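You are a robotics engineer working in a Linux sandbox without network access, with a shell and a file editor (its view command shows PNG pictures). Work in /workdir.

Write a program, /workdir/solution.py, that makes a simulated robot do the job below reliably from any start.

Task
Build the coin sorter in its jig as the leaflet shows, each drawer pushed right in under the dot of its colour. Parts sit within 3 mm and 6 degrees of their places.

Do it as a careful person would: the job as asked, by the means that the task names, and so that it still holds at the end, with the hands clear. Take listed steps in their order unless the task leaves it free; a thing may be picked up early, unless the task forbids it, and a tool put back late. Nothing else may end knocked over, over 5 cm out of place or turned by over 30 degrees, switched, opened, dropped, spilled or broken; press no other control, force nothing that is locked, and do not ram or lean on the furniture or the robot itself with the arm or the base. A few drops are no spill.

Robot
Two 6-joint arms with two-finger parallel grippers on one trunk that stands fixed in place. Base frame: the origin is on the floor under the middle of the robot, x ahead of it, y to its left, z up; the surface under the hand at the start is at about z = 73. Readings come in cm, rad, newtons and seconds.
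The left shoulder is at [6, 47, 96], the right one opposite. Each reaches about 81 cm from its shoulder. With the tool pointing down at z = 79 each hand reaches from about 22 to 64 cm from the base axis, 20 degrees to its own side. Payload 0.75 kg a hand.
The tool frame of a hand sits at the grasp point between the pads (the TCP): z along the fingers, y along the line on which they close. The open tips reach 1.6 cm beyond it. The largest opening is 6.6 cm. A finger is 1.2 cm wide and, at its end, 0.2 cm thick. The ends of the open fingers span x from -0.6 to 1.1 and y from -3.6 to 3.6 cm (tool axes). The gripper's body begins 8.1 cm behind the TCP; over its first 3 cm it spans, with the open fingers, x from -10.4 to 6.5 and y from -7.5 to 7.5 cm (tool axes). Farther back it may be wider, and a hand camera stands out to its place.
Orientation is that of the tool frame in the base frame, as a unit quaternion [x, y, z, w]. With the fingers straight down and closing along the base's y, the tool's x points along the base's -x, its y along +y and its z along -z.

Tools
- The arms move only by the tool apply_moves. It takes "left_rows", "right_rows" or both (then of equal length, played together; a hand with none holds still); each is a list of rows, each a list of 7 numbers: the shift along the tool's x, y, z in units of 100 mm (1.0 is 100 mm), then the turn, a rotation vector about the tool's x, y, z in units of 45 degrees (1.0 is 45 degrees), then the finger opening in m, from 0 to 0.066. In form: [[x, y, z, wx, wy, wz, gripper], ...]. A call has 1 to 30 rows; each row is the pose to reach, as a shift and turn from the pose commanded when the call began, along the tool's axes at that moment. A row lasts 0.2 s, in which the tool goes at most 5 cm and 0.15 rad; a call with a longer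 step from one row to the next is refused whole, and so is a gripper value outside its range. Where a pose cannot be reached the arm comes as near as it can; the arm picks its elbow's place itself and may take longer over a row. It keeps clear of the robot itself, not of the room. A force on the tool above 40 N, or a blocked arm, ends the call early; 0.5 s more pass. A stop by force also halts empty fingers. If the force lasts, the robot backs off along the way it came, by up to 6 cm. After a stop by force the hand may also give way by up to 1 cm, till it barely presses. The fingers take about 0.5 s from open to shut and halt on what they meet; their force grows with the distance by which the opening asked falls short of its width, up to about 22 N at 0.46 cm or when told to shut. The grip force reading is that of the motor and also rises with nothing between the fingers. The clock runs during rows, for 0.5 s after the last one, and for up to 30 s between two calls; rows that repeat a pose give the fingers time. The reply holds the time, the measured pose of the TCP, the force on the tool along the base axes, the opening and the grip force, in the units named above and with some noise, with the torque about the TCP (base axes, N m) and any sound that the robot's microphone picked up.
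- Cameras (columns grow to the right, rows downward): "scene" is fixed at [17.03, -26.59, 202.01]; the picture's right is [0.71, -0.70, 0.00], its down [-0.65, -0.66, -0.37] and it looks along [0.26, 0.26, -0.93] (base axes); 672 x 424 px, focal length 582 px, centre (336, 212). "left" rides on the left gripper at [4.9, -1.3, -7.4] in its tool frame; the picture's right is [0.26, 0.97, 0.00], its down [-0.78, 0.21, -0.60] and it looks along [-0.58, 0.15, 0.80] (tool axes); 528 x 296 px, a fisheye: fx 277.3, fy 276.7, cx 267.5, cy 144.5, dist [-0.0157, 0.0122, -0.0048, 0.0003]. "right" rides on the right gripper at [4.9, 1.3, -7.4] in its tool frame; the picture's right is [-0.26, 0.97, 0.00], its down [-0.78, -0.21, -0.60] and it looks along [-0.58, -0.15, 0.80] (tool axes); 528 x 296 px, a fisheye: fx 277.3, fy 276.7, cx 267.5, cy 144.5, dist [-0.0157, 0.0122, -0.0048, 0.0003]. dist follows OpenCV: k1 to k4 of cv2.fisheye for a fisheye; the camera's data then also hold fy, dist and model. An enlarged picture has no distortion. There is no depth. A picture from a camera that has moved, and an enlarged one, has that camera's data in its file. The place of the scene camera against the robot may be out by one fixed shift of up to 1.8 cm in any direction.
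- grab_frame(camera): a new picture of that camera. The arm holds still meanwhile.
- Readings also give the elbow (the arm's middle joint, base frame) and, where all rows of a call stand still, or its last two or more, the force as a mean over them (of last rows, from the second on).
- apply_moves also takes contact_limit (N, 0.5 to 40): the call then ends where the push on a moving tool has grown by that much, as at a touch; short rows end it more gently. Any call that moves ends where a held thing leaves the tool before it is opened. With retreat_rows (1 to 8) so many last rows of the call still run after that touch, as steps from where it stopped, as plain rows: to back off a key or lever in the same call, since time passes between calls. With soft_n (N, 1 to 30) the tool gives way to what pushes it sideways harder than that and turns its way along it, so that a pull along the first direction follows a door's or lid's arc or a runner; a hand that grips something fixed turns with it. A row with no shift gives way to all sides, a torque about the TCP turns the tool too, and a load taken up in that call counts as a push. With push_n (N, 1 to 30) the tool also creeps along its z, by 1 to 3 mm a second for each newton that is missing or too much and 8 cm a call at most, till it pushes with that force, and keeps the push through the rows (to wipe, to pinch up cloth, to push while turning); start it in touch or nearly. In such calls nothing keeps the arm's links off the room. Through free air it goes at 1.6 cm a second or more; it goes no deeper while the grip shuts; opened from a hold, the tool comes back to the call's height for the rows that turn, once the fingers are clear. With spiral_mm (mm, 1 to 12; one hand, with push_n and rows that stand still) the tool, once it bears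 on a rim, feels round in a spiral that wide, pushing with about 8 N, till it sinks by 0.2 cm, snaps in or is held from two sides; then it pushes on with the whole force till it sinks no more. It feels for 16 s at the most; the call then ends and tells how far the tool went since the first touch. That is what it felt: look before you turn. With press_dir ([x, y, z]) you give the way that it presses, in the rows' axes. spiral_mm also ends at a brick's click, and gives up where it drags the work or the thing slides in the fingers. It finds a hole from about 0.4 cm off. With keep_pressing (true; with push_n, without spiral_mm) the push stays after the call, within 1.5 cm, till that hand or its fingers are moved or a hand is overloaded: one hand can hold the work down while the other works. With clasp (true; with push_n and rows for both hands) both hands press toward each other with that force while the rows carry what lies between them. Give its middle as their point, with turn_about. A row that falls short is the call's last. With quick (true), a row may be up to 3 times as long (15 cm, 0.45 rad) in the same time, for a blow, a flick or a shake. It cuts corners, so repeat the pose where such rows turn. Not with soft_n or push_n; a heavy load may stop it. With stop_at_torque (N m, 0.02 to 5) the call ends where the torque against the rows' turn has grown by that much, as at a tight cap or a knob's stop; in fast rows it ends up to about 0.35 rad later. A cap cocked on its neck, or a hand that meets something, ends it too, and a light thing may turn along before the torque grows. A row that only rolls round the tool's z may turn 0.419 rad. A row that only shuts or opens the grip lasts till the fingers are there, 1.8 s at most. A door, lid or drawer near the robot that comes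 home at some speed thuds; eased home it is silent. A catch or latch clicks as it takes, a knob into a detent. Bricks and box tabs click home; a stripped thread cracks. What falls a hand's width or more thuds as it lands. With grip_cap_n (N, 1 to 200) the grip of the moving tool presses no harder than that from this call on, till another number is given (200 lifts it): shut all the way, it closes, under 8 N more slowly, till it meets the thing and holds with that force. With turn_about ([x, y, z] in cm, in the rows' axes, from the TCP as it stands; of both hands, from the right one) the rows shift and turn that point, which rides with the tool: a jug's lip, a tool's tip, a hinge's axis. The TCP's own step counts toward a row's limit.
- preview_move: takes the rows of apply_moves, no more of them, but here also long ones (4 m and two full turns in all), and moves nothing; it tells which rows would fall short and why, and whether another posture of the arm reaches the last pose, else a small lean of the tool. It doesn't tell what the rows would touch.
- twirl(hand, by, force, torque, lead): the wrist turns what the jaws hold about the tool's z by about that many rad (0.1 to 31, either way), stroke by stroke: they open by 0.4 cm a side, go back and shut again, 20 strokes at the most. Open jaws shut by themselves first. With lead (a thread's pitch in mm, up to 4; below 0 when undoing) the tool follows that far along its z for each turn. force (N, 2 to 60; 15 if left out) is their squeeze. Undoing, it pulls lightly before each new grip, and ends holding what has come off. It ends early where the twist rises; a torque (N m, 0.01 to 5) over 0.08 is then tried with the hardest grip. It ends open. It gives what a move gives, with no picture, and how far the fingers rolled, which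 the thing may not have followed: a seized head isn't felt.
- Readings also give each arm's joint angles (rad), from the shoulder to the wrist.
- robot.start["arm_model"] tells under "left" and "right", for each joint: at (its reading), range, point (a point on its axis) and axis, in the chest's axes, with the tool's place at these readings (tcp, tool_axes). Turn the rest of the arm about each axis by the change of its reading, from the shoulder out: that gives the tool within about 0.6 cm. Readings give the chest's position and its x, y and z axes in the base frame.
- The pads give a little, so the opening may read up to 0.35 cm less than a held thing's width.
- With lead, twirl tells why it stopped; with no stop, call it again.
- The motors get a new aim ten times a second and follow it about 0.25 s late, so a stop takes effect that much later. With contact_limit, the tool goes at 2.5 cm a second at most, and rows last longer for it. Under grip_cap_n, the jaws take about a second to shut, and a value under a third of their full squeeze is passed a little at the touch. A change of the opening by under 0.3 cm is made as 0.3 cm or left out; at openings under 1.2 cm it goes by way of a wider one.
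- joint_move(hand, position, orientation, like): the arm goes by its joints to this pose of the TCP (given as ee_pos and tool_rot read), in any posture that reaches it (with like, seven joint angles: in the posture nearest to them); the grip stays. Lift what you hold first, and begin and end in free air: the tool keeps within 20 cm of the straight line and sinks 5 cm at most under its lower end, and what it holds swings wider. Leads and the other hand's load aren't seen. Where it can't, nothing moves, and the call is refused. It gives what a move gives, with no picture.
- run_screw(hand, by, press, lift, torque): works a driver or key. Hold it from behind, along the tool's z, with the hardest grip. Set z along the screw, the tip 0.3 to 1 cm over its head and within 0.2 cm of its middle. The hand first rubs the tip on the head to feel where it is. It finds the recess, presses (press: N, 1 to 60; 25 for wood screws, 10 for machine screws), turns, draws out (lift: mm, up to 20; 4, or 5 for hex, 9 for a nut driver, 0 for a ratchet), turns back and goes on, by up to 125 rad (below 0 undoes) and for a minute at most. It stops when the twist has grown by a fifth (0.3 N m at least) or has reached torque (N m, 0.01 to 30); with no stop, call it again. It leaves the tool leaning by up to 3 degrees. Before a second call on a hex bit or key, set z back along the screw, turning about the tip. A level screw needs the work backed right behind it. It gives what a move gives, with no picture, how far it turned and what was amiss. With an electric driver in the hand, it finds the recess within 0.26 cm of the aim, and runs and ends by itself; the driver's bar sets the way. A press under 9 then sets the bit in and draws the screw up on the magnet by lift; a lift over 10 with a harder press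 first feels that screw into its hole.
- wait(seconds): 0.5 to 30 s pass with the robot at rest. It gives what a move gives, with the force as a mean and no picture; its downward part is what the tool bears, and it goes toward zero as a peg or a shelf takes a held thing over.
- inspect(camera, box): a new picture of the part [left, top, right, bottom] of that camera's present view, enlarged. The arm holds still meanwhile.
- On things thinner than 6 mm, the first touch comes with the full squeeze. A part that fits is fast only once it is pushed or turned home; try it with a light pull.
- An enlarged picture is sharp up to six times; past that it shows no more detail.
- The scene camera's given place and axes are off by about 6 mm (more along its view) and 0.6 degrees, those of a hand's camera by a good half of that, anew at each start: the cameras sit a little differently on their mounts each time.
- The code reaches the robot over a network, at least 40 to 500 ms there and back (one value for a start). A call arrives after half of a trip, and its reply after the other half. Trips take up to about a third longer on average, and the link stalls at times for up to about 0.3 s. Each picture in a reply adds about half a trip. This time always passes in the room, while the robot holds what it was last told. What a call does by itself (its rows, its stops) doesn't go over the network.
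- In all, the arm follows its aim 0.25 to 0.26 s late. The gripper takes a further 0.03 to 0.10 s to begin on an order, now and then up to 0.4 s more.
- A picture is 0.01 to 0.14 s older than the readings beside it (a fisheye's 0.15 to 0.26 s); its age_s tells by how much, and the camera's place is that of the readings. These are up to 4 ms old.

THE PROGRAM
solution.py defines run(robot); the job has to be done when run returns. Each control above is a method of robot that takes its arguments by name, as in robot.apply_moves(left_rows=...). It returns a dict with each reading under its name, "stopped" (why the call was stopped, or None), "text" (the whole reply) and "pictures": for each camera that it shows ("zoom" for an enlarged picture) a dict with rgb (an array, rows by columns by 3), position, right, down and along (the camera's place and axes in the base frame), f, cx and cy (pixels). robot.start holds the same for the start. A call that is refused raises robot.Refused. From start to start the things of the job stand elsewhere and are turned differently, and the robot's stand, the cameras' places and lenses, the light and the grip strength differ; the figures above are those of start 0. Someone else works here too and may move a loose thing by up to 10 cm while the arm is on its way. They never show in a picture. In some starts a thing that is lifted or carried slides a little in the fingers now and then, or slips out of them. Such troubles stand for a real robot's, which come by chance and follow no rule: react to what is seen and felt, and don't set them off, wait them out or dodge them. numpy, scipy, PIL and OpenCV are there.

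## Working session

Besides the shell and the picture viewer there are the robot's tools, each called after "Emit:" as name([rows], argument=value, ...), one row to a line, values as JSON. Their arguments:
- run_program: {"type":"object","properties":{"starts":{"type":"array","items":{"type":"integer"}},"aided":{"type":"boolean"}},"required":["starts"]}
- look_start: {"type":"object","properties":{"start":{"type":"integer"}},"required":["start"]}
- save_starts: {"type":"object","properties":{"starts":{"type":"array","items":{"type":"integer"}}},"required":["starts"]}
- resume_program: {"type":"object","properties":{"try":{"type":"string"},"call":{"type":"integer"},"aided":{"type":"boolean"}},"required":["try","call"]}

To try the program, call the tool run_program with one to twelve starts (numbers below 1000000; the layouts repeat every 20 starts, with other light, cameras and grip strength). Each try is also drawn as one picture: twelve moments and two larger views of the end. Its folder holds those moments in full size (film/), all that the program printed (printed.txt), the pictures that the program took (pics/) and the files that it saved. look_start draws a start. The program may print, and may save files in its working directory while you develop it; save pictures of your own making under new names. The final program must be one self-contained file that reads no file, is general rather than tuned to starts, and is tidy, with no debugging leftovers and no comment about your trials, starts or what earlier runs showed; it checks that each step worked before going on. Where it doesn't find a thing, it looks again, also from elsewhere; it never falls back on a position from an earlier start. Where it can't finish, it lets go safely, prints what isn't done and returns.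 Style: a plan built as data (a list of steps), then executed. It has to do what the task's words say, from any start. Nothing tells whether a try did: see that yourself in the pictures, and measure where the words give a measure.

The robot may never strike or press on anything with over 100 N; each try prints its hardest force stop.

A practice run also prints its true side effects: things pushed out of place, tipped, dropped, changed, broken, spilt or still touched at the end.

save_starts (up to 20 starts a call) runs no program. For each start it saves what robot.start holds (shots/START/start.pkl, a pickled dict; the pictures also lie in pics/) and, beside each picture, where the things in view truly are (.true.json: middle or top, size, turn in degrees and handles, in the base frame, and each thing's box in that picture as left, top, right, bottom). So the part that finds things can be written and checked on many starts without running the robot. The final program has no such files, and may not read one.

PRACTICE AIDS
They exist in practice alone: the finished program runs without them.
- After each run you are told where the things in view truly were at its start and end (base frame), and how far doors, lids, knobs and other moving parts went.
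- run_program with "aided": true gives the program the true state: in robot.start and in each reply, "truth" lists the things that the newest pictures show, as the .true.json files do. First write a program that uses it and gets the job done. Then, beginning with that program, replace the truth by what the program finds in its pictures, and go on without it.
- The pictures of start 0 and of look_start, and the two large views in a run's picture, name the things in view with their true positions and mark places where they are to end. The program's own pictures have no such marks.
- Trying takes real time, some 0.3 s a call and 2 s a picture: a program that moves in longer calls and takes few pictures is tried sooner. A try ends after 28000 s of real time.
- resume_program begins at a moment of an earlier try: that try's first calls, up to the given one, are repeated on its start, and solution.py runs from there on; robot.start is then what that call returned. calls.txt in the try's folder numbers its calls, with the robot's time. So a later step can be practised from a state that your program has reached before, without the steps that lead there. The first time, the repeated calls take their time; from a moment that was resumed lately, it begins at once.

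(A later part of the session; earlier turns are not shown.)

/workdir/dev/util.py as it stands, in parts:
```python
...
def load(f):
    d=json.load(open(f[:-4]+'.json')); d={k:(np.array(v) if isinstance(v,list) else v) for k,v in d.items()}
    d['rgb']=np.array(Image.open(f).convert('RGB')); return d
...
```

```bash
cd /workdir/dev; cat p3_arm.py p4_world.py
```

```text
# ---------------------------------------------------------------- arms

class Trouble(Exception):
    """A step did not go as planned."""


def pose_in(reply, side):
    T = np.eye(4)
    T[:3, :3] = Rotation.from_quat(reply[side + "_tool_rot"]).as_matrix()
    T[:3, 3] = reply[side + "_ee_pos"]
    return T


def camera_pose(picture):
    T = np.eye(4)
    T[:3, :3] = Rotation.from_matrix(np.array([picture[k] for k in ("right", "down", "along")]).T).as_matrix()
    T[:3, 3] = picture["position"]
    return T


class Chain:
    """The six joints of an arm, in the base frame."""
    USED = [0, 1, 3, 4, 5, 6]
    HAND, STRETCH = 20.0, 60.1  # wrist to grasp point; shoulder to wrist with a straight arm

    def __init__(self, start, side):
        model = start["arm_model"][side]
        chest = camera_pose(dict(zip(("right", "down", "along"), start["chest axes"]), position=start["chest position"]))
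        self.zero, self.limits = (np.array(model[k])[self.USED] for k in ("at", "range"))
        self.points = carry(chest, np.array(model["point"])[self.USED])
        self.axes = unit(np.array(model["axis"])[self.USED]) @ chest[:3, :3].T
        self.tool = chest @ camera_pose(dict(zip(("right", "down", "along"), model["tool_axes"]), position=model["tcp"]))
        self.shoulder = self.points[1]

    def forward(self, joints):
        """The tool's pose, and its rates per joint."""
        turns = Rotation.from_rotvec(self.axes * (joints - self.zero)[:, None]).as_matrix()
        R, shift, axes, points = np.eye(3), np.zeros(3), [], []
        for turn, point, axis in zip(turns, self.points, self.axes):
            axes.append(R @ axis)
            points.append(R @ point + shift)
            R = R @ turn
            shift = points[-1] - R @ point
        T = np.eye(4)
        T[:3, :3], T[:3, 3] = R @ self.tool[:3, :3], R @ self.tool[:3, 3] + shift
        return T, np.hstack([np.cross(axes, T[:3, 3] - np.array(points)), axes]).T

    def stretch(self, T):
        return norm(T[:3, 3] - self.HAND * T[:3, 2] - self.shoulder)

    def posture(self, goal):
        """The joints for a pose with the elbow up and the hand bent down; None where there are none."""
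        wrist = goal[:3, 3] - self.HAND * goal[:3, 2] - self.shoulder
        ahead = np.cross(self.axes[1], Z)
        waist = self.zero[0] + self.axes[0, 2] * math.atan2(np.cross(ahead, wrist)[2], ahead @ wrist)
        joints = np.array([waist, 0.5, 1.3, 0, 1.2, 0])
        T, rates = self.forward(joints)
        joints[5] = turn_of(goal @ inv(T)) @ rates[3:, 5]
        joints = self.solve(goal, joints)
        if joints is None:
            return None
        if joints[4] < 0:
            joints[3:] = joints[3] + math.pi, -joints[4], joints[5] + math.pi
        return (joints + math.pi) % (2 * math.pi) - math.pi

    def solve(self, goal, joints):
        """The joints for a pose, from joints near them; None where there are none."""
        if self.stretch(goal) > self.STRETCH - 0.15:
            return None
        for _ in range(40):
            T, rates = self.forward(joints)
            step = np.linalg.solve(rates.T @ rates + 1e-5 * np.eye(6), rates.T @ gap(goal, T))
            joints = joints + step * min(1, 0.3 / (abs(step).max() + 1e-9))
            if abs(step).max() < 1e-3:
                return joints
        return None

    def margin(self, joints):
        return min((joints - self.limits[:, 0]).min(), (self.limits[:, 1] - joints).min())


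class Arm:
    """One arm. Its poses are those of the true tool in the mat's frame."""
    # How far the command has to lead each joint before it turns backward or forward (rad).
    LEAD = np.array([[-.0025, -.025, -.005, -.002, -.002, -.002], [.0025, .007, .005, .002, .002, .002]])
    STIFFNESS = np.array([280, 185, 215, 70, 130, 60]) * 100.0  # N cm per rad

    def __init__(self, robot, side):
        self.robot, self.side = robot, side
        self.chain = Chain(robot.start, side)
        self.base = np.eye(4)           # the base in the mat's frame
        self.offsets = np.zeros(6)      # what the joints truly are beyond their readings
        self.residue = np.zeros(6)      # the nudge that these two left unexplained at the last look
        self.doubt = np.diag(np.array([1.2] * 3 + [.01] * 3 + [.01, .01, .015, .035, .035, .035]) ** 2)
        self.mount = np.eye(4)          # the correction of the camera's place on the hand
        self.gains = None
        self.held, self.hold = None, None
        self.opening = robot.start[side + "_width"]
        self.lead, self.load = self.LEAD.mean(0), np.zeros(6)
        self.note(robot.start)
        self.lens = inv(self.read) @ camera_pose(robot.start["pictures"][side])

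    def note(self, reply):
        self.read = pose_in(reply, self.side)
        self.width, self.force = reply[self.side + "_width"], np.array(reply[self.side + "_wrist_force"])
        joints = np.array(reply[self.side + "_joint angles"])[Chain.USED]
        finer = self.chain.solve(self.read, joints)
        self.joints = joints if finer is None or abs(finer - joints).max() > 0.02 else finer

    def tool_at(self, joints):
        return nudged(self.base @ self.chain.forward(joints + self.offsets)[0], self.residue)

    @property
    def tool(self):
        return self.tool_at(self.joints)

    def learn(self, tool):
        """Takes in that the tool was seen at this pose."""
        self.residue = np.zeros(6)
        rates = np.kron(np.eye(2), self.base[:3, :3]) @ self.chain.forward(self.joints + self.offsets)[1]
        swing = np.cross(np.eye(3), self.tool[:3, 3] - self.base[:3, 3]).T
        rates = np.hstack([np.block([[np.eye(3), swing], [np.zeros((3, 3)), np.eye(3)]]), rates])
        noise = inv(stiffness_of(0.12, 0.35))
        gain = self.doubt @ rates.T @ inv(rates @ self.doubt @ rates.T + noise)
        step = gain @ gap(tool, self.tool)
        self.doubt = self.doubt - gain @ rates @ self.doubt + 1e-7 * np.eye(12)
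        self.base, self.offsets = nudged(self.base, step[:6]), self.offsets + step[6:]
        self.residue = gap(tool, self.tool)

    def joints_for(self, tool, near=None):
        """The readings at which the tool has this pose; None where it is out of reach."""
        T = inv(self.base) @ nudged(tool, -self.residue)
        joints = self.chain.posture(T) if near is None else self.chain.solve(T, near + self.offsets)
        return joints - self.offsets if joints is not None and self.chain.margin(joints - self.offsets) > 0 else None

    def spare(self, tool):
        """How much reach is left at this pose (cm); below 0 where the arm can't take it."""
        spare = Chain.STRETCH - self.chain.stretch(inv(self.base) @ tool)
        joints = self.joints_for(tool)
        return min(spare, -0.1 if joints is None else 40 * self.chain.margin(joints))

    def route(self, stops):
        """Joint angles along a way by the joints through the stops; None where one is out of reach."""
        way = [self.joints]
        for stop in stops:
            start, end = way[-1], self.joints_for(stop)
            if end is None:
                return None
            step = gap(self.tool_at(end), self.tool_at(start))
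            count = math.ceil(max(norm(step[:3]) / 2.5, norm(step[3:]) / 0.1, abs(end - start).max() / 0.15, 1))
            way += [start + (end - start) * k / count for k in range(1, count + 1)] + [end]
        return way[1:-1]

    def move(self, goal, pace=3.0, push=(0, 0, 0), rows=1, **options):
        """Goes straight to the goal, and leans on what it meets there with the force push."""
        start, way = self.tool, [self.joints]
        step = gap(goal, start)
        count = math.ceil(max(norm(step[:3]) / pace, norm(step[3:]) / 0.05, rows))
        for k in range(1, count + 1):
            way.append(self.joints_for(nudged(start, step * k / count), way[-1]))
            if way[-1] is None:
                raise Trouble(f"the {self.side} arm can't reach that far")
        return self.follow(way[1:], push, **options)

    def follow(self, way, push=(0, 0, 0), **options):
        """Moves through the joint angles, with the lead that friction and the push call for."""
        load = self.chain.forward(way[-1])[1][:3].T @ self.base[:3, :3].T @ push / self.STIFFNESS
        start, lead, aims = self.joints, np.clip(self.lead, *self.LEAD), []
        before = start + self.load
        for k, joints in enumerate(way, 1):
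            aim = joints + self.load + (load - self.load) * k / len(way)
            turning = np.clip((aim - before) / 0.001, -1, 1)
            lead = lead + abs(turning) * (np.where(turning > 0, self.LEAD[1], self.LEAD[0]) - lead)
            aims.append(aim + lead)
            before = aim
        reply = self.play(aims, 1, **options)
        self.lead, self.load = self.lead + self.load - load, load
        if reply["stopped"] or not load.any():
            followed = (self.joints - start) * np.sign(turning) > 0.004
            self.lead, self.load = np.clip(np.where(followed, lead, self.lead), *self.LEAD), np.zeros(6)
        return reply

    def play(self, aims, rest, **options):
        """Sends joint aims as rows, in as few calls as they fit in."""
        last = self.chain.forward(self.joints + self.lead + self.load)[0]
        poses = [last]
        for aim in aims:
            step = gap(self.chain.forward(aim)[0], poses[-1])
            count = math.ceil(max(norm(step[:3]) / 4.5, norm(step[3:]) / 0.14, 1e-6))
            poses += [nudged(poses[-1], step * k / count) for k in range(1, count + 1)]
        poses = poses[1:] + poses[-1:] * rest
        while poses:
            steps = [inv(last) @ T for T in poses[:30]]
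            rows = [[*map(float, T[:3, 3] / 10), *map(float, turn_of(T) / (45 * DEG)), self.opening / 100]
                    for T in steps]
            reply = self.robot.apply_moves(**{self.side + "_rows": rows}, **options)
            last, poses = poses[len(rows) - 1], [] if reply["stopped"] else poses[30:]
        self.note(reply)
        self.lead = aims[-1] - self.joints - self.load
        return reply

    def grip(self, opening):
        self.opening = opening
        self.play([self.joints + self.lead + self.load], 3)

    def settle(self, goal, point=(0, 0, 0), within=0.1, tries=5):
        """Moves till the given point of the tool is at its goal; height counts less."""
        for _ in range(tries):
            miss = carry(goal, point) - carry(self.tool, point)
            if norm(miss * (1, 1, 0.3)) < within and norm(gap(goal, self.tool)[3:]) < 0.5 * DEG:
                return
            self.move(goal, pace=1.5)


# ---------------------------------------------------------------- what the robot knows

FINGERS = {side: Shape(*finger_solids(side)) for side in (1, -1)}
PALM = Shape(plate(rect(-10.4, 6.5, -7.5, 7.5), 2, -11.1, -8.1, BLACK), plate(rect(-4, 4, -4, 4), 2, -24, -11.1, BLACK))
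DOWN = pose(turn=(0, math.pi, 0))


def hand(position, pitch=0.0, yaw=0.0):
    """A tool pose that leans from straight down toward +x by pitch, and is then turned by yaw (degrees)."""
    return pose(position, Z * yaw * DEG) @ pose(turn=-Y * pitch * DEG) @ DOWN


def raised(T, by):
    return pose(Z * by) @ T


def backed(tool, by):
    return tool @ pose(-Z * by)


class World:
    """The things on the mat as last seen, and the looks that keep them up to date."""

    def __init__(self, robot):
        self.robot = robot
        self.arms = [Arm(robot, side) for side in ("left", "right")]
        self.mat = Body("mat", Shape(*mat_solids()), np.eye(4))
        self.plinth = Body("plinth", Shape(*plinth_solids()), JIG_ON_MAT)
        self.fixtures = [self.mat, self.plinth, Body("jig", Shape(*jig_solids()), JIG_ON_MAT)]
        self.parts = []

    def fingers(self, arm, tool):
        return [Body("finger", shape, tool @ pose(Y * side * arm.width / 2)) for side, shape in FINGERS.items()]

    def bodies(self, looker=None, tool=None):
        """All that may be in sight, with what the hands carry brought up to date."""
        found = self.fixtures + self.parts
        for arm in self.arms:
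            T = tool if arm is looker else arm.tool
            found = found + self.fingers(arm, T)
            if arm.held:
                arm.held.T = T @ arm.hold
        return found

    def picture(self, arm, target, radius):
        """An undistorted view of the ball round target, and that view's place on the hand."""
        way = carry(inv(arm.tool @ arm.lens), target)
        lens = self.robot.start["pictures"][arm.side]
        height, width = lens["rgb"].shape[:2]
        u, v = (lens["cx"], lens["cy"]) + lens["f"] * math.atan2(math.hypot(*way[:2]), way[2]) * unit(way[:2])
        half = min(lens["f"] * math.atan2(radius, norm(way)), width / 2 - 2)
        u, v = np.clip(u, half, width - 1 - half), np.clip(v, 8, height - 9)
        box = [u - half, v - min(v, height - 1 - v, half), u + half, v + min(v, height - 1 - v, half)]
        picture = self.robot.inspect(camera=arm.side, box=[int(k) for k in box])["pictures"]["zoom"]
        on_hand = arm.mount @ inv(arm.read) @ camera_pose(picture)
        view = View(picture, arm.tool @ on_hand, np.ones(3) if arm.gains is None else arm.gains)
        view.balance(self.bodies(), loosely=arm.gains is None)
        return view, on_hand

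    def look(self, arm, target, radius, doubt=0.4, unsure=()):
        """Looks at the target, and learns from the things at rest where the hand truly is."""
        view, on_hand = self.picture(arm, target, radius)
        landmarks = [body for body in self.fixtures + self.parts
                     if body not in unsure and all(body is not other.held for other in self.arms)]
        reaches = [reach for reach in (60, 30, 14, 7, 4) if reach < max(60 * doubt, 10)]
        view.fit = fit_camera(view, lambda: self.bodies(arm, view.T @ inv(on_hand)), landmarks,
                              doubt, 3 * doubt, reaches)
        arm.learn(view.T @ inv(on_hand))
        view.balance(self.bodies())
        arm.gains = view.gains
        return view

    def measure(self, body, views, shift, turn, reaches=(14, 7, 4)):
        """Fits a body to the views, from where it is thought to be."""
        fit = fit_body(views, self.bodies(), [body], stiffness_of(shift, turn), reaches)
        for arm in self.arms:
            if arm.held is body:
                arm.hold = inv(arm.tool) @ body.T
        return fit

    def calibrate(self, arm):
        """Learns from the fingers in its picture how the camera sits on the hand."""
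        view, on_hand = self.picture(arm, carry(arm.tool, (0, 0, 0)), 4.5)
        fingers = self.fingers(arm, arm.tool)
        before = fingers[0].T
        across = stiffness_of((0.3, 0.3, 0.02), 0.03, view.T[:3, :3])
        fit = fit_body([view], self.fixtures + self.parts + fingers, fingers, across, (40, 20, 10, 5))
        true = fingers[0].T @ inv(before) @ arm.tool
        arm.mount = inv(true) @ arm.tool @ arm.mount
        arm.learn(true)
        return fit

    def room(self, arm, tools, width=None, ignore=()):
        """The least distance from the hand and its load to other things, over these tool poses."""
        half = (arm.width if width is None else width) / 2
        own = [PALM.cloud[::4]] + [shape.cloud[::2] + Y * side * half for side, shape in FINGERS.items()]
        if arm.held:
            own.append(carry(arm.hold, arm.held.shape.cloud[::2]))
        points = np.vstack([carry(tool, np.vstack(own)) for tool in tools])
        things = [carry(body.T, body.shape.cloud) for body in self.fixtures[1:] + self.parts
                  if body is not arm.held and body not in ignore]
        apart = cKDTree(np.vstack(things)).query(points, distance_upper_bound=4)[0].min()
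        behind = (17 + 0.25 * points[:, 2] - points[:, 0]).min()  # the leaflet leans back from the board's far edge
        return min(apart, points[:, 2].min(), behind, 4)
```

```bash
cd /workdir/dev; cat p5_steps.py dbg.py e1.py
```

```text
# ---------------------------------------------------------------- handling

HALF_TURN = pose(turn=Z * math.pi)
WALL_GRASP = hand((-2.4, 0, 5.6), 57)


class Builder:
    def __init__(self, world):
        self.world = world

    def travel(self, arm, goal):
        """Goes to the goal by the lowest way that keeps clear of things."""
        arm.residue, routes = np.zeros(6), [[goal]]
        for lift in (0, 3, 6, 10, 14, 18):
            level = max(arm.tool[2, 3], goal[2, 3]) + lift
            routes.append([raised(T, level - T[2, 3]) for T in (arm.tool, goal) if level > T[2, 3] + 0.5] + [goal])
        enough = min(2.0, self.world.room(arm, [arm.tool]), self.world.room(arm, [goal])) - 0.2
        best, most = None, -math.inf
        for way in filter(None, map(arm.route, routes)):
            room = self.world.room(arm, [arm.tool_at(joints) for joints in way])
            if room > most:
                best, most = way, room
            if room >= enough:
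                break
        if most < min(enough, 0.5):
            raise Trouble(f"no clear way for the {arm.side} arm")
        arm.follow(best)

    def park(self, arm):
        home = pose(arm.chain.shoulder + (26, 0, 4)) @ hand((0, 0, 0), 15)
        self.travel(arm, arm.base @ home)

    def take(self, arm, body, grasp, opening, size):
        world = self.world
        arm.opening = opening
        self.travel(arm, raised(backed(body.T @ grasp, 6), 1))
        view = world.look(arm, carry(body.T, (0, 0, 2)), 14, unsure=[body])
        fit = world.measure(body, [view], (0.3, 0.3, 0.03), (0.3, 0.3, 2))
        print("take", body.name, view.fit, view.fit.grid, G(arm.residue), fit, P(body.T)); show(world, view, "take")
        self.close_on(arm, body, grasp, size)

    def close_on(self, arm, body, grasp, size):
        goal = body.T @ grasp
        arm.settle(backed(goal, 5), within=0.15)
        arm.move(goal, pace=1.2)
        arm.settle(goal, within=0.15)
        arm.grip(0)
        print("grip", arm.width, P(inv(goal) @ arm.tool))
        if abs(arm.width - size + 0.1) > 0.3:
            raise Trouble(f"the {body.name} is not in the fingers")
        arm.held, arm.hold = body, inv(arm.tool) @ body.T

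    def see_held(self, arm, point, radius, shift=0.2, turn=2.0, doubt=0.4, tag="held"):
        world, body = self.world, arm.held
        world.bodies()
        view = world.look(arm, carry(body.T, point), radius, doubt)
        before = arm.hold
        fit = world.measure(body, [view], shift, turn)
        print(tag, view.fit, view.fit.grid, G(arm.residue), fit, "slid", P(inv(before) @ arm.hold), "at", P(body.T)); show(world, view, tag)
        return fit

    def let_go(self, arm, opening, back=5):
        self.world.bodies()
        arm.held = None
        arm.grip(opening)
        arm.move(backed(arm.tool, back), pace=1.5)

    def hand_over(self, giver, taker):
        world, wall = self.world, giver.held
        toward = inv(giver.base)[:3, :3].T @ (taker.chain.shoulder - giver.chain.shoulder)
        meet = pose((-11, -0.5 * carry(inv(giver.base), (0, 0, 0))[1], 7), Z * math.atan2(toward[1], toward[0]))
        self.travel(giver, meet @ inv(giver.hold))
        self.see_held(giver, (0, 0, 2), 14, tag="offered")
        grasp = HALF_TURN @ WALL_GRASP
        taker.opening = 3.5
        self.travel(taker, backed(wall.T @ grasp, 8))
        view = world.look(taker, carry(wall.T, (0, 0, -2)), 25)
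        print("taker", view.fit, view.fit.grid, G(taker.residue)); show(world, view, "taker")
        taker.settle(backed(wall.T @ grasp, 4), within=0.15)
        view = world.look(taker, carry(wall.T, (0, 0, 2)), 10)
        before = wall.T
        fit = world.measure(wall, [view], 0.2, 1)
        print("taker", view.fit, view.fit.grid, G(taker.residue), fit, P(inv(before) @ wall.T)); show(world, view, "taker")
        self.close_on(taker, wall, grasp, 0.5)
        self.let_go(giver, 3.5, 8)
        wall.T, taker.hold = wall.T @ HALF_TURN, taker.hold @ HALF_TURN
        self.see_held(taker, (-1, 0, 2), 8, tag="taken")

    def slot_in(self, arm, seat, start=-0.25, along=0.0, lean=11):
        """Leans the held wall, draws its low edge into the slot, and stands it up."""
        side = np.sign(carry(inv(seat) @ arm.base, arm.chain.shoulder)[1])

        def at(across, height, lean):
            return seat @ pose((along, side * across, height), -X * side * lean * DEG) @ inv(arm.hold)

        def now():
            return (inv(seat) @ arm.tool @ arm.hold)[1:3, 3] * (side, 1)

        def push(across, down):
            return seat[:3, :3] @ (0, side * across, -down)

        def tell(tag): print("     ", tag, P(inv(seat) @ arm.tool @ arm.hold), arm.force)
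        arm.move(at(start, 1.8, lean), pace=1)
        arm.settle(at(start, 1.6, lean), arm.hold[:3, 3]); tell("hover")
        arm.move(at(start, TAB, lean), push=push(0, 3), rows=3); tell("touch")
        arm.move(at(0.15, TAB, lean), push=push(7, 3), rows=6); tell("swept")
        arm.move(at(*now(), lean / 2), push=push(1.5, 6), rows=4); tell("upright")
        for _ in range(4):
            across, height = now()
            arm.move(at(across / 2, max(height - 0.3, 0), 0), push=push(0, 6), rows=3); tell("down")
            if now()[1] > height - 0.1 or now()[1] < 0.1:
                break
        self.see_held(arm, (-1, 0, 2), 7, tag="in"); tell("SEEN")


# ======== DEV ========
import pickle, time, traceback
np.set_printoptions(suppress=True, linewidth=200, precision=2)
LOG = []
def P(T): return f"{T[:3,3]} {turn_of(T)/DEG}"
def G(g): return f"{g[:3]} {g[3:]/DEG}"
def overlay(view, bodies, reach=3):
    im = np.clip(view.rgb*np.float32(view.gains)*1.25, 0, 255).astype(np.uint8); maps = view.render(bodies)
    ms = [view.edges(bodies, k, maps).search(reach) for k, b in enumerate(bodies)]+[view.grid(maps).search(reach)]
    for m in ms:
        ok = ((m.fit*(abs(m.offset) < 1.5)).max(1, initial=0) > .15)
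        for (u, v), o in zip(m.uv, ok): cv2.circle(im, (int((u-.5)*8), int((v-.5)*8)), 7, (0, 255, 0) if o else (255, 0, 255), -1, cv2.LINE_AA, 3)
    return im
COUNT = [0]
def show(w, view, tag):
    COUNT[0] += 1
    bodies = w.bodies()
    im = overlay(view, bodies)
    cv2.putText(im, f"{COUNT[0]} {tag}", (4, 16), 0, .55, (255, 255, 0), 1)
    cv2.imwrite(f"v{COUNT[0]:03d}.jpg", im[..., ::-1], [cv2.IMWRITE_JPEG_QUALITY, 92])
    pickle.dump(dict(tag=tag, rgb=view.rgb.astype(np.uint8), f=view.f, cx=view.centre[0], cy=view.centre[1], T=view.T, gains=view.gains,
                     bodies=[(b.name, b.T) for b in bodies], arms=[(a.tool, a.read, a.joints, a.width, a.mount) for a in w.arms]), open(f"v{COUNT[0]:03d}.pkl", "wb"))
    print(f"  [v{COUNT[0]}] {tag}")
class Spy:
    def __init__(s, robot): s.r = robot; s.start = robot.start; s.Refused = robot.Refused; s.n = 0; s.last = None
    def __getattr__(s, name):
        def call(**kw):
            o = getattr(s.r, name)(**kw); s.n += 1; s.last = o
            LOG.append((name, kw, {k: v for k, v in o.items() if k != 'pictures'}))
            if o.get('stopped') or 'reach' in o['text'] or 'sound' in o['text'] or 'click' in o['text'] or 'thud' in o['text']:
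                print('  !! call', s.n, name, o.get('stopped'), '|', ' / '.join(l for l in o['text'].split('\n') if not l.startswith(('left_', 'right_', 'chest', 'time')))[:400])
            return o
        return call
_move = Arm.move
VERBOSE = [True]
def move(self, goal, *a, **k):
    r = _move(self, goal, *a, **k)
    if VERBOSE[0]: print(f"  #{self.robot.n} {self.side[0]} at {self.tool[:3,3]} miss {G(gap(self.tool, goal))} F {self.force} w {self.width} str {self.chain.stretch(self.read):.1f}")
    return r
Arm.move = move
def dev_world(robot, y0):
    w = World(robot)
    for a in w.arms: a.base = pose((-54, -y0, -75))
    wall, rack = Shape(*wall_solids()), Shape(*rack_solids())
    w.walls = [Body('wall', wall, pose((-2, 16+4.2*k, 0))) for k in range(4)]
    w.fixtures += [Body('rack', rack, b.T) for b in w.walls]
    w.chute = Body('chute', Shape(*chute_solids()), pose((11, 18.5, 0)))
    w.drawers = {c: Body(n, Shape(*drawer_solids(c)), pose(p)) for c, n, p in ((RED, 'red', (-7.5, -17.5, 0)), (WHITE, 'white', (-7.5, -26.5, 0)), (YELLOW, 'yellow', (5.5, -22, 0)))}
    w.parts = w.walls+[w.chute]+list(w.drawers.values())
    return w
def y0_of(robot):
    return [t for t in robot.start['truth'] if t['name'] == 'sorter board'][0]
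def run(robot):
    spy = Spy(robot)
    try: experiment(spy)
    except Exception: traceback.print_exc(file=__import__('sys').stdout)
    pickle.dump(LOG, open('log.pkl', 'wb'))
def keep(w):
    print('KEEP at call', w.robot.n)
    pickle.dump(dict(arms=[({k: getattr(a, k) for k in 'base offsets residue doubt mount gains opening lead load lens'.split()}, w.parts.index(a.held) if a.held else None, a.hold) for a in w.arms], parts=[b.T for b in w.parts]), open(f'state{w.robot.n}.pkl', 'wb'))
def experiment(robot):
    w = dev_world(robot, 0); b = Builder(w)
    L, R = w.arms
    VERBOSE[0] = False
    for a in (R, L):
        a.opening = 2.0
        a.move(raised(a.tool, 2))
        b.travel(a, hand((-8, 0, 17), 35))
        v = w.look(a, (-1, 0, 0), 25, doubt=1.5); print(v.fit, v.fit.grid, G(a.residue))
        print(w.calibrate(a), P(a.mount)); show(w, v, 'first')
        if a is R: b.park(a)
    wall = w.walls[0]
    b.take(L, wall, WALL_GRASP, 2.0, .5)
    L.move(raised(L.tool, 3), pace=1)
    for arm in (L, R):
        if arm is R: b.hand_over(L, R); b.park(L)
        for y in (8.7, 2.9, -2.9):
            seat = w.plinth.T@pose((0, y*(1 if arm is L else -1), DECK-TAB))
            b.travel(arm, raised(seat, 3.5)@inv(arm.hold))
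            b.see_held(arm, (-1, 0, 1), 9)
            for start, along in ((-.25, 0), (-.45, .12), (-.1, -.12)):
                print('TRIAL', arm.side, y, start, along)
                b.slot_in(arm, seat, start, along)
                arm.move(raised(arm.tool, 2.5), pace=.7)
```

```bash
cd /workdir; ls; ls runs; ls runs/010*; ls start0/pics; python3 - <<'E'
import pickle
s=pickle.load(open('shots/0/start.pkl','rb'))
print(s.keys())
print(s['text'][:3000])
E
cat shots/0/pics/*scene.true.json | head -150
```

```text
dev
mont.py
pics
runs
shots
solution.py
start0
002_start1
002_start7
003_start0
004_start0
005_start0
006_start0
007_start0
008_start0
009_start0
010_start0
calls.txt
film
film.png
log.pkl
pics
printed.txt
solution.py
v001.jpg
v001.pkl
v002.jpg
v002.pkl
v003.jpg
v003.pkl
v004.jpg
v004.pkl
v005.jpg
v005.pkl
v006.jpg
v006.pkl
v007.jpg
v007.pkl
v008.jpg
v008.pkl
v009.jpg
v009.pkl
v010.jpg
v010.pkl
v011.jpg
v011.pkl
v012.jpg
v012.pkl
v013.jpg
v013.pkl
v014.jpg
v014.pkl
v015.jpg
v015.pkl
v016.jpg
v016.pkl
v017.jpg
v017.pkl
v018.jpg
v018.pkl
v019.jpg
v019.pkl
v020.jpg
v020.pkl
v021.jpg
v021.pkl
v022.jpg
v022.pkl
v023.jpg
v023.pkl
v024.jpg
v024.pkl
v025.jpg
v025.pkl
v026.jpg
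v026.pkl
v027.jpg
v027.pkl
v028.jpg
v028.pkl
v029.jpg
v029.pkl
v030.jpg
v030.pkl
v031.jpg
v031.pkl
000_left.json
000_left.png
000_right.json
000_right.png
000_scene.json
000_scene.png
dict_keys(['stopped', 'text', 'time', 'left_ee_pos', 'left_tool_rot', 'left_wrist_force', 'left_moment', 'left_width', 'left_gripper_force', 'left_joint angles', 'left_elbow', 'right_ee_pos', 'right_tool_rot', 'right_wrist_force', 'right_moment', 'right_width', 'right_gripper_force', 'right_joint angles', 'right_elbow', 'chest position', 'chest axes', 'pictures', 'arm_model'])
time: 0.0
left_ee_pos: [40.57, 25.09, 100.34]
left_tool_rot: [0.0, 1.0, 0.003, -0.005]
left_wrist_force: [0.6, 0.6, -0.5]
left_moment: [-0.03, 0.0, -0.02]
left_width: 6.6
left_gripper_force: 0.1
left_joint angles: [0.565, 0.188, 0.0, 1.517, 0.002, 1.45, 0.564]
left_elbow: [15.69, 40.9, 124.3]
right_ee_pos: [33.96, -10.05, 100.0]
right_tool_rot: [-0.001, 1.0, -0.004, -0.003]
right_wrist_force: [0.1, -0.3, 0.0]
right_moment: [-0.02, -0.01, -0.02]
right_width: 6.6
right_gripper_force: 0.0
right_joint angles: [0.923, 0.377, 0.0, 1.251, 0.0, 1.525, 0.922]
right_elbow: [16.01, -33.8, 121.71]
chest position: [0.01, -0.0, 96.03]
chest axes: [[1.0, 0.0004, 0.0], [-0.0004, 1.0, 0.0], [0.0, 0.0, 1.0]]
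{"time_s": 0.0, "things": [{"name": "sorter wall", "centre": [52.0, 16.0, 78.9], "size": [0.5, 8.6, 7.9], "yaw": -90.0, "tilt": 0, "foot_top_z": [75.0, 82.9], "box": [305, 165, 335, 202]}, {"name": "sorter wall", "centre": [52.0, 20.2, 78.9], "size": [0.5, 8.6, 7.9], "yaw": -90.0, "tilt": 0, "foot_top_z": [75.0, 82.9], "box": [293, 153, 323, 190]}, {"name": "sorter wall", "centre": [52.0, 24.4, 78.9], "size": [0.5, 8.6, 7.9], "yaw": -90.0, "tilt": 0, "foot_top_z": [75.0, 82.9], "box": [280, 141, 311, 178]}, {"name": "sorter wall", "centre": [52.0, 28.6, 78.9], "size": [0.5, 8.6, 7.9], "yaw": -90.0, "tilt": 0, "foot_top_z": [75.0, 82.9], "box": [268, 130, 299, 167]}, {"name": "coin chute", "centre": [65.0, 18.5, 79.8], "size": [20.6, 4.0, 9.6], "yaw": -90.0, "tilt": 0, "foot_top_z": [75.0, 84.6], "box": [316, 98, 390, 183]}, {"name": "white coin drawer", "centre": [45.9, -26.5, 76.8], "size": [5.1, 9.3, 3.6], "yaw": -90.0, "tilt": 0, "foot_top_z": [75.0, 78.6], "box": [418, 314, 462, 359]}, {"name": "yellow coin drawer", "centre": [58.9, -22.0, 76.8], "size": [5.1, 9.3, 3.6], "yaw": -90.0, "tilt": 0, "foot_top_z": [75.0, 78.6], "box": [443, 258, 486, 302]}, {"name": "red coin drawer", "centre": [45.9, -17.5, 76.8], "size": [5.1, 9.3, 3.6], "yaw": -90.0, "tilt": 0, "foot_top_z": [75.0, 78.6], "box": [387, 284, 430, 328]}, {"name": "sorter plinth", "centre": [53.0, 0.0, 76.5], "size": [21.0, 11.0, 3.0], "yaw": -90.0, "tilt": 0, "foot_top_z": [75.0, 78.0], "box": [324, 187, 422, 281]}, {"name": "sorter board", "centre": [54.0, 0.0, 74.7], "size": [64.0, 32.0, 3.4], "yaw": -90.0, "tilt": 0, "foot_top_z": [73.0, 76.4], "box": [233, 115, 528, 385]}]}
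```

View /workdir/start0/pics/000_scene.png

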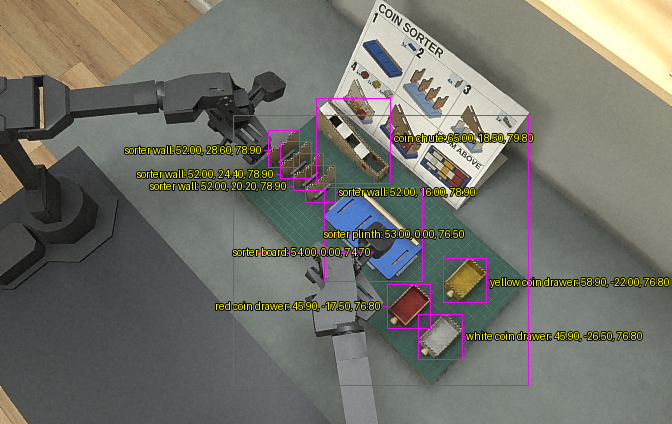

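```bash
cd /workdir; python3 mont.py /tmp/m.png 3 1.0 runs/010_start0/v00{1,2,3,4,5,8}.jpg; python3 -c "
from PIL import Image
print(Image.open('/tmp/m.png').size, Image.open('runs/010_start0/v001.jpg').size)"; cat mont.py; cat runs/010_start0/printed.txt | head -70 | cut -c1-220
```

```text
(1584, 1056) (528, 528)
import sys
from PIL import Image
def mont(files,out,cols=2,scale=1.0):
    ims=[Image.open(f).convert('RGB') for f in files]
    w=max(i.width for i in ims);h=max(i.height for i in ims)
    rows=(len(ims)+cols-1)//cols
    im=Image.new('RGB',(w*cols,h*rows))
    for k,i in enumerate(ims): im.paste(i,((k%cols)*w,(k//cols)*h))
    if scale!=1: im=im.resize((int(im.width*scale),int(im.height*scale)),Image.LANCZOS)
    im.save(out)
if __name__=='__main__':
    mont(sys.argv[4:],sys.argv[1],int(sys.argv[2]),float(sys.argv[3]))
1112 points, 82% 287 points, 98% [ 0.01 -0.   -0.01] [ 0.01 -0.03  0.06]
98 points, 65% [-0.08 -0.16 -0.1 ] [ 0.01  0.   -0.  ]
  [v1] first
1152 points, 83% 322 points, 97% [-0.   -0.   -0.01] [-0.03 -0.05  0.04]
121 points, 80% [-0.01 -0.09  0.01] [ 0.01  0.01 -0.01]
  [v2] first
take wall 825 points, 90% 198 points, 94% [0.   0.05 0.06] [-0.07 -0.02  0.05] 52 points, 84% [-1.85 16.01 -0.  ] [0.03 0.04 0.12]
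  [v3] take
grip 0.41 [ 0.15 -0.12  0.09] [-0.12  0.15  0.32]
held 768 points, 89% 110 points, 89% [ 0.01  0.07 -0.  ] [-0.01 -0.04 -0.1 ] 40 points, 53% slid [-0.08  0.03 -0.01] [-0.97  1.84  1.52] at [-0.91  9.06  4.17] [-1.35  1.39  1.5 ]
  [v4] held
TRIAL left 8.7 -0.25 0
      hover [-0.02 -0.27  1.68] [-10.89   0.16  -0.06] [ 0.3 -1.2  2.4]
      touch [ 0.06 -0.17  1.08] [-10.87  -0.33  -0.31] [-1.1  1.2  8.6]
      swept [-0.02  0.29  0.88] [-11.47  -0.08   0.55] [  7.  -12.7  -1.8]
      upright [0.05 0.21 0.79] [-6.29 -0.36 -0.09] [1.6 0.2 8.9]
      down [0.   0.24 0.06] [-0.17  0.03 -0.06] [1.5 3.  7.4]
in 562 points, 86% 63 points, 72% [-0.    0.    0.02] [0.03 0.07 0.03] 37 points, 64% slid [-0.09 -0.2   0.1 ] [-0.68  0.01 -0.54] at [-1.12  8.69  0.89] [-0.81  0.18 -0.45]
  [v5] in
      SEEN [-0.12 -0.01  0.19] [-0.81  0.18 -0.45] [1.5 3.  7.4]
TRIAL left 8.7 -0.45 0.12
      hover [ 0.15 -0.38  1.73] [-11.35   0.02   0.18] [-4.3  5.1  2.2]
      touch [ 0.12 -0.57  1.3 ] [-10.81  -0.13  -0.31] [-5.7  7.2  9.3]
      swept [-0.1   0.08  0.98] [-11.35   0.02   0.45] [  4.9 -11.2  -1.9]
      upright [-0.26 -0.06  0.44] [-5.55  0.69 -0.35] [-2.   2.1  5.7]
      down [ 0.04 -0.16  0.1 ] [ 0.2  -0.17 -0.17] [-4.2  6.5 11.1]
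      down [ 0.07 -0.17  0.09] [ 0.2  -0.17 -0.17] [-3.4  1.1 11.2]
in 560 points, 88% 59 points, 74% [-0.03 -0.   -0.  ] [0.03 0.01 0.04] 27 points, 42% slid [ 0.04  0.19 -0.04] [1.3  0.89 0.12] at [-0.92  8.71  0.73] [ 1.5   0.66 -0.02]
  [v6] in
      SEEN [0.08 0.01 0.03] [ 1.5   0.66 -0.02] [-3.4  1.1 11.2]
TRIAL left 8.7 -0.1 -0.12
      hover [-0.12 -0.06  1.53] [-11.     0.02   0.08] [-0.3  1.   1.7]
      touch [-0.23 -0.09  1.09] [-11.03  -0.07  -0.07] [-0.2  0.2  8. ]
      swept [-0.23  0.27  0.91] [-11.42  -0.12   0.38] [ 3.3 -9.8  5.5]
      upright [-0.2   0.18  0.89] [-5.7  -0.03  0.21] [-0.3  1.3  9.1]
      down [-0.12  0.14  0.21] [-0.18  0.11 -0.06] [2.  0.9 7.1]
      down [-0.11  0.09  0.13] [ 0.02 -0.05  0.05] [-1.5  3.5 12.2]
in 565 points, 85% 53 points, 65% [0.04 0.   0.02] [0.04 0.1  0.11] 33 points, 52% slid [-0.04 -0.12  0.02] [-0.87  0.14 -0.26] at [-1.07  8.69  0.86] [-0.83  0.18 -0.12]
  [v7] in
      SEEN [-0.07 -0.01  0.16] [-0.83  0.18 -0.12] [-1.5  3.5 12.2]
held 679 points, 87% 36 points, 62% [ 0.06  0.   -0.01] [ 0.04 -0.05  0.03] 48 points, 57% slid [ 0.42 -0.01  0.04] [ 0.03 -4.29 -0.75] at [-0.69  3.01  4.16] [ 0.13 -4.24 -0.5 ]
  [v8] held
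TRIAL left 2.9 -0.25 0
      hover [ 0.08 -0.21  1.58] [-10.61  -0.08   0.16] [ 4.8 -9.1 -3.9]
      touch [-0.04 -0.16  1.04] [-11.05   0.35  -0.2 ] [ 0.4 -2.8  4.2]
      swept [-0.1   0.2   0.77] [-11.41   0.31   0.01] [  7.5 -13.2  -0.3]
      upright [-0.1   0.14  0.78] [-5.95  0.11 -0.1 ] [-1.1  3.7  7.1]
      down [-0.08  0.15  0.33] [-0.58  0.38 -0.25] [-0.2  3.5  5.7]
      down [-0.03  0.07  0.08] [-0.13  0.27 -0.14] [-3.1  6.7  9. ]
in 495 points, 83% 10 points, 37% [-0.    0.01 -0.02] [-0.03  0.02 -0.02] 43 points, 62% slid [-0.07 -0.08  0.16] [-0.38 -1.22 -0.14] at [-1.17  2.89  0.91] [-0.59 -0.87 -0.34]
  [v9] in
      SEEN [-0.17 -0.01  0.21] [-0.59 -0.87 -0.34] [-3.1  6.7  9. ]
TRIAL left 2.9 -0.45 0.12
      hover [ 0.1  -0.33  1.56] [-10.71  -0.08  -0.11] [ 1.7 -1.3  1.5]
      touch [-0.03 -0.32  1.16] [-10.82   0.18   0.1 ] [-3.8  7.4  5.9]
      swept [-0.13  0.18  0.91] [-11.58   0.44   0.63] [  5.8 -13.2  -2.6]
      upright [-0.35  0.07  0.42] [-5.6   0.71  0.22] [-3.1  4.   5.8]
      down [-0.2  -0.09  0.12] [-0.13  0.12  0.04] [-4.5  7.1  9.6]
      down [-0.09 -0.11  0.06] [ 0.02  0.11 -0.01] [-5.3  6.7  9.5]
in 480 points, 83% 8 points, 32% [-0.01 -0.   -0.01] [-0.03  0.02 -0.01] 39 points, 57% slid [-0.01  0.1   0.07] [1.13 0.52 0.18] at [-1.11  2.88  0.85] [1.14 0.64 0.18]
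  [v10] in
      SEEN [-0.11 -0.02  0.15] [1.14 0.64 0.18] [-5.3  6.7  9.5]
TRIAL left 2.9 -0.1 -0.12
      hover [-0.15 -0.08  1.87] [-10.91   0.44  -0.14] [ 6.1 -8.7 -5.1]
      touch [-0.16 -0.11  1.21] [-11.25  -0.4   -0.19] [0.3 0.9 3.6]
      swept [-0.24  0.2   0.94] [-11.16  -0.4    0.38] [  3.2 -10.3   4.5]
      upright [-0.32  0.08  0.67] [-5.85  0.01  0.03] [-1.2  2.9  4.9]
      down [-0.24  0.    0.24] [ 0.12 -0.1   0.16] [-4.2  7.5  9.4]
      down [-0.11 -0.03  0.17] [ 0.23 -0.25 -0.05] [-3.1  6.7  9.6]
in 480 points, 81% 7 points, 33% [-0.02  0.01 -0.  ] [0.01 0.   0.02] 43 points, 65% slid [ 0.02 -0.02  0.07] [-0.26 -0.16  0.09] at [-1.12  2.87  0.94] [ 0.02 -0.42  0.07]
```

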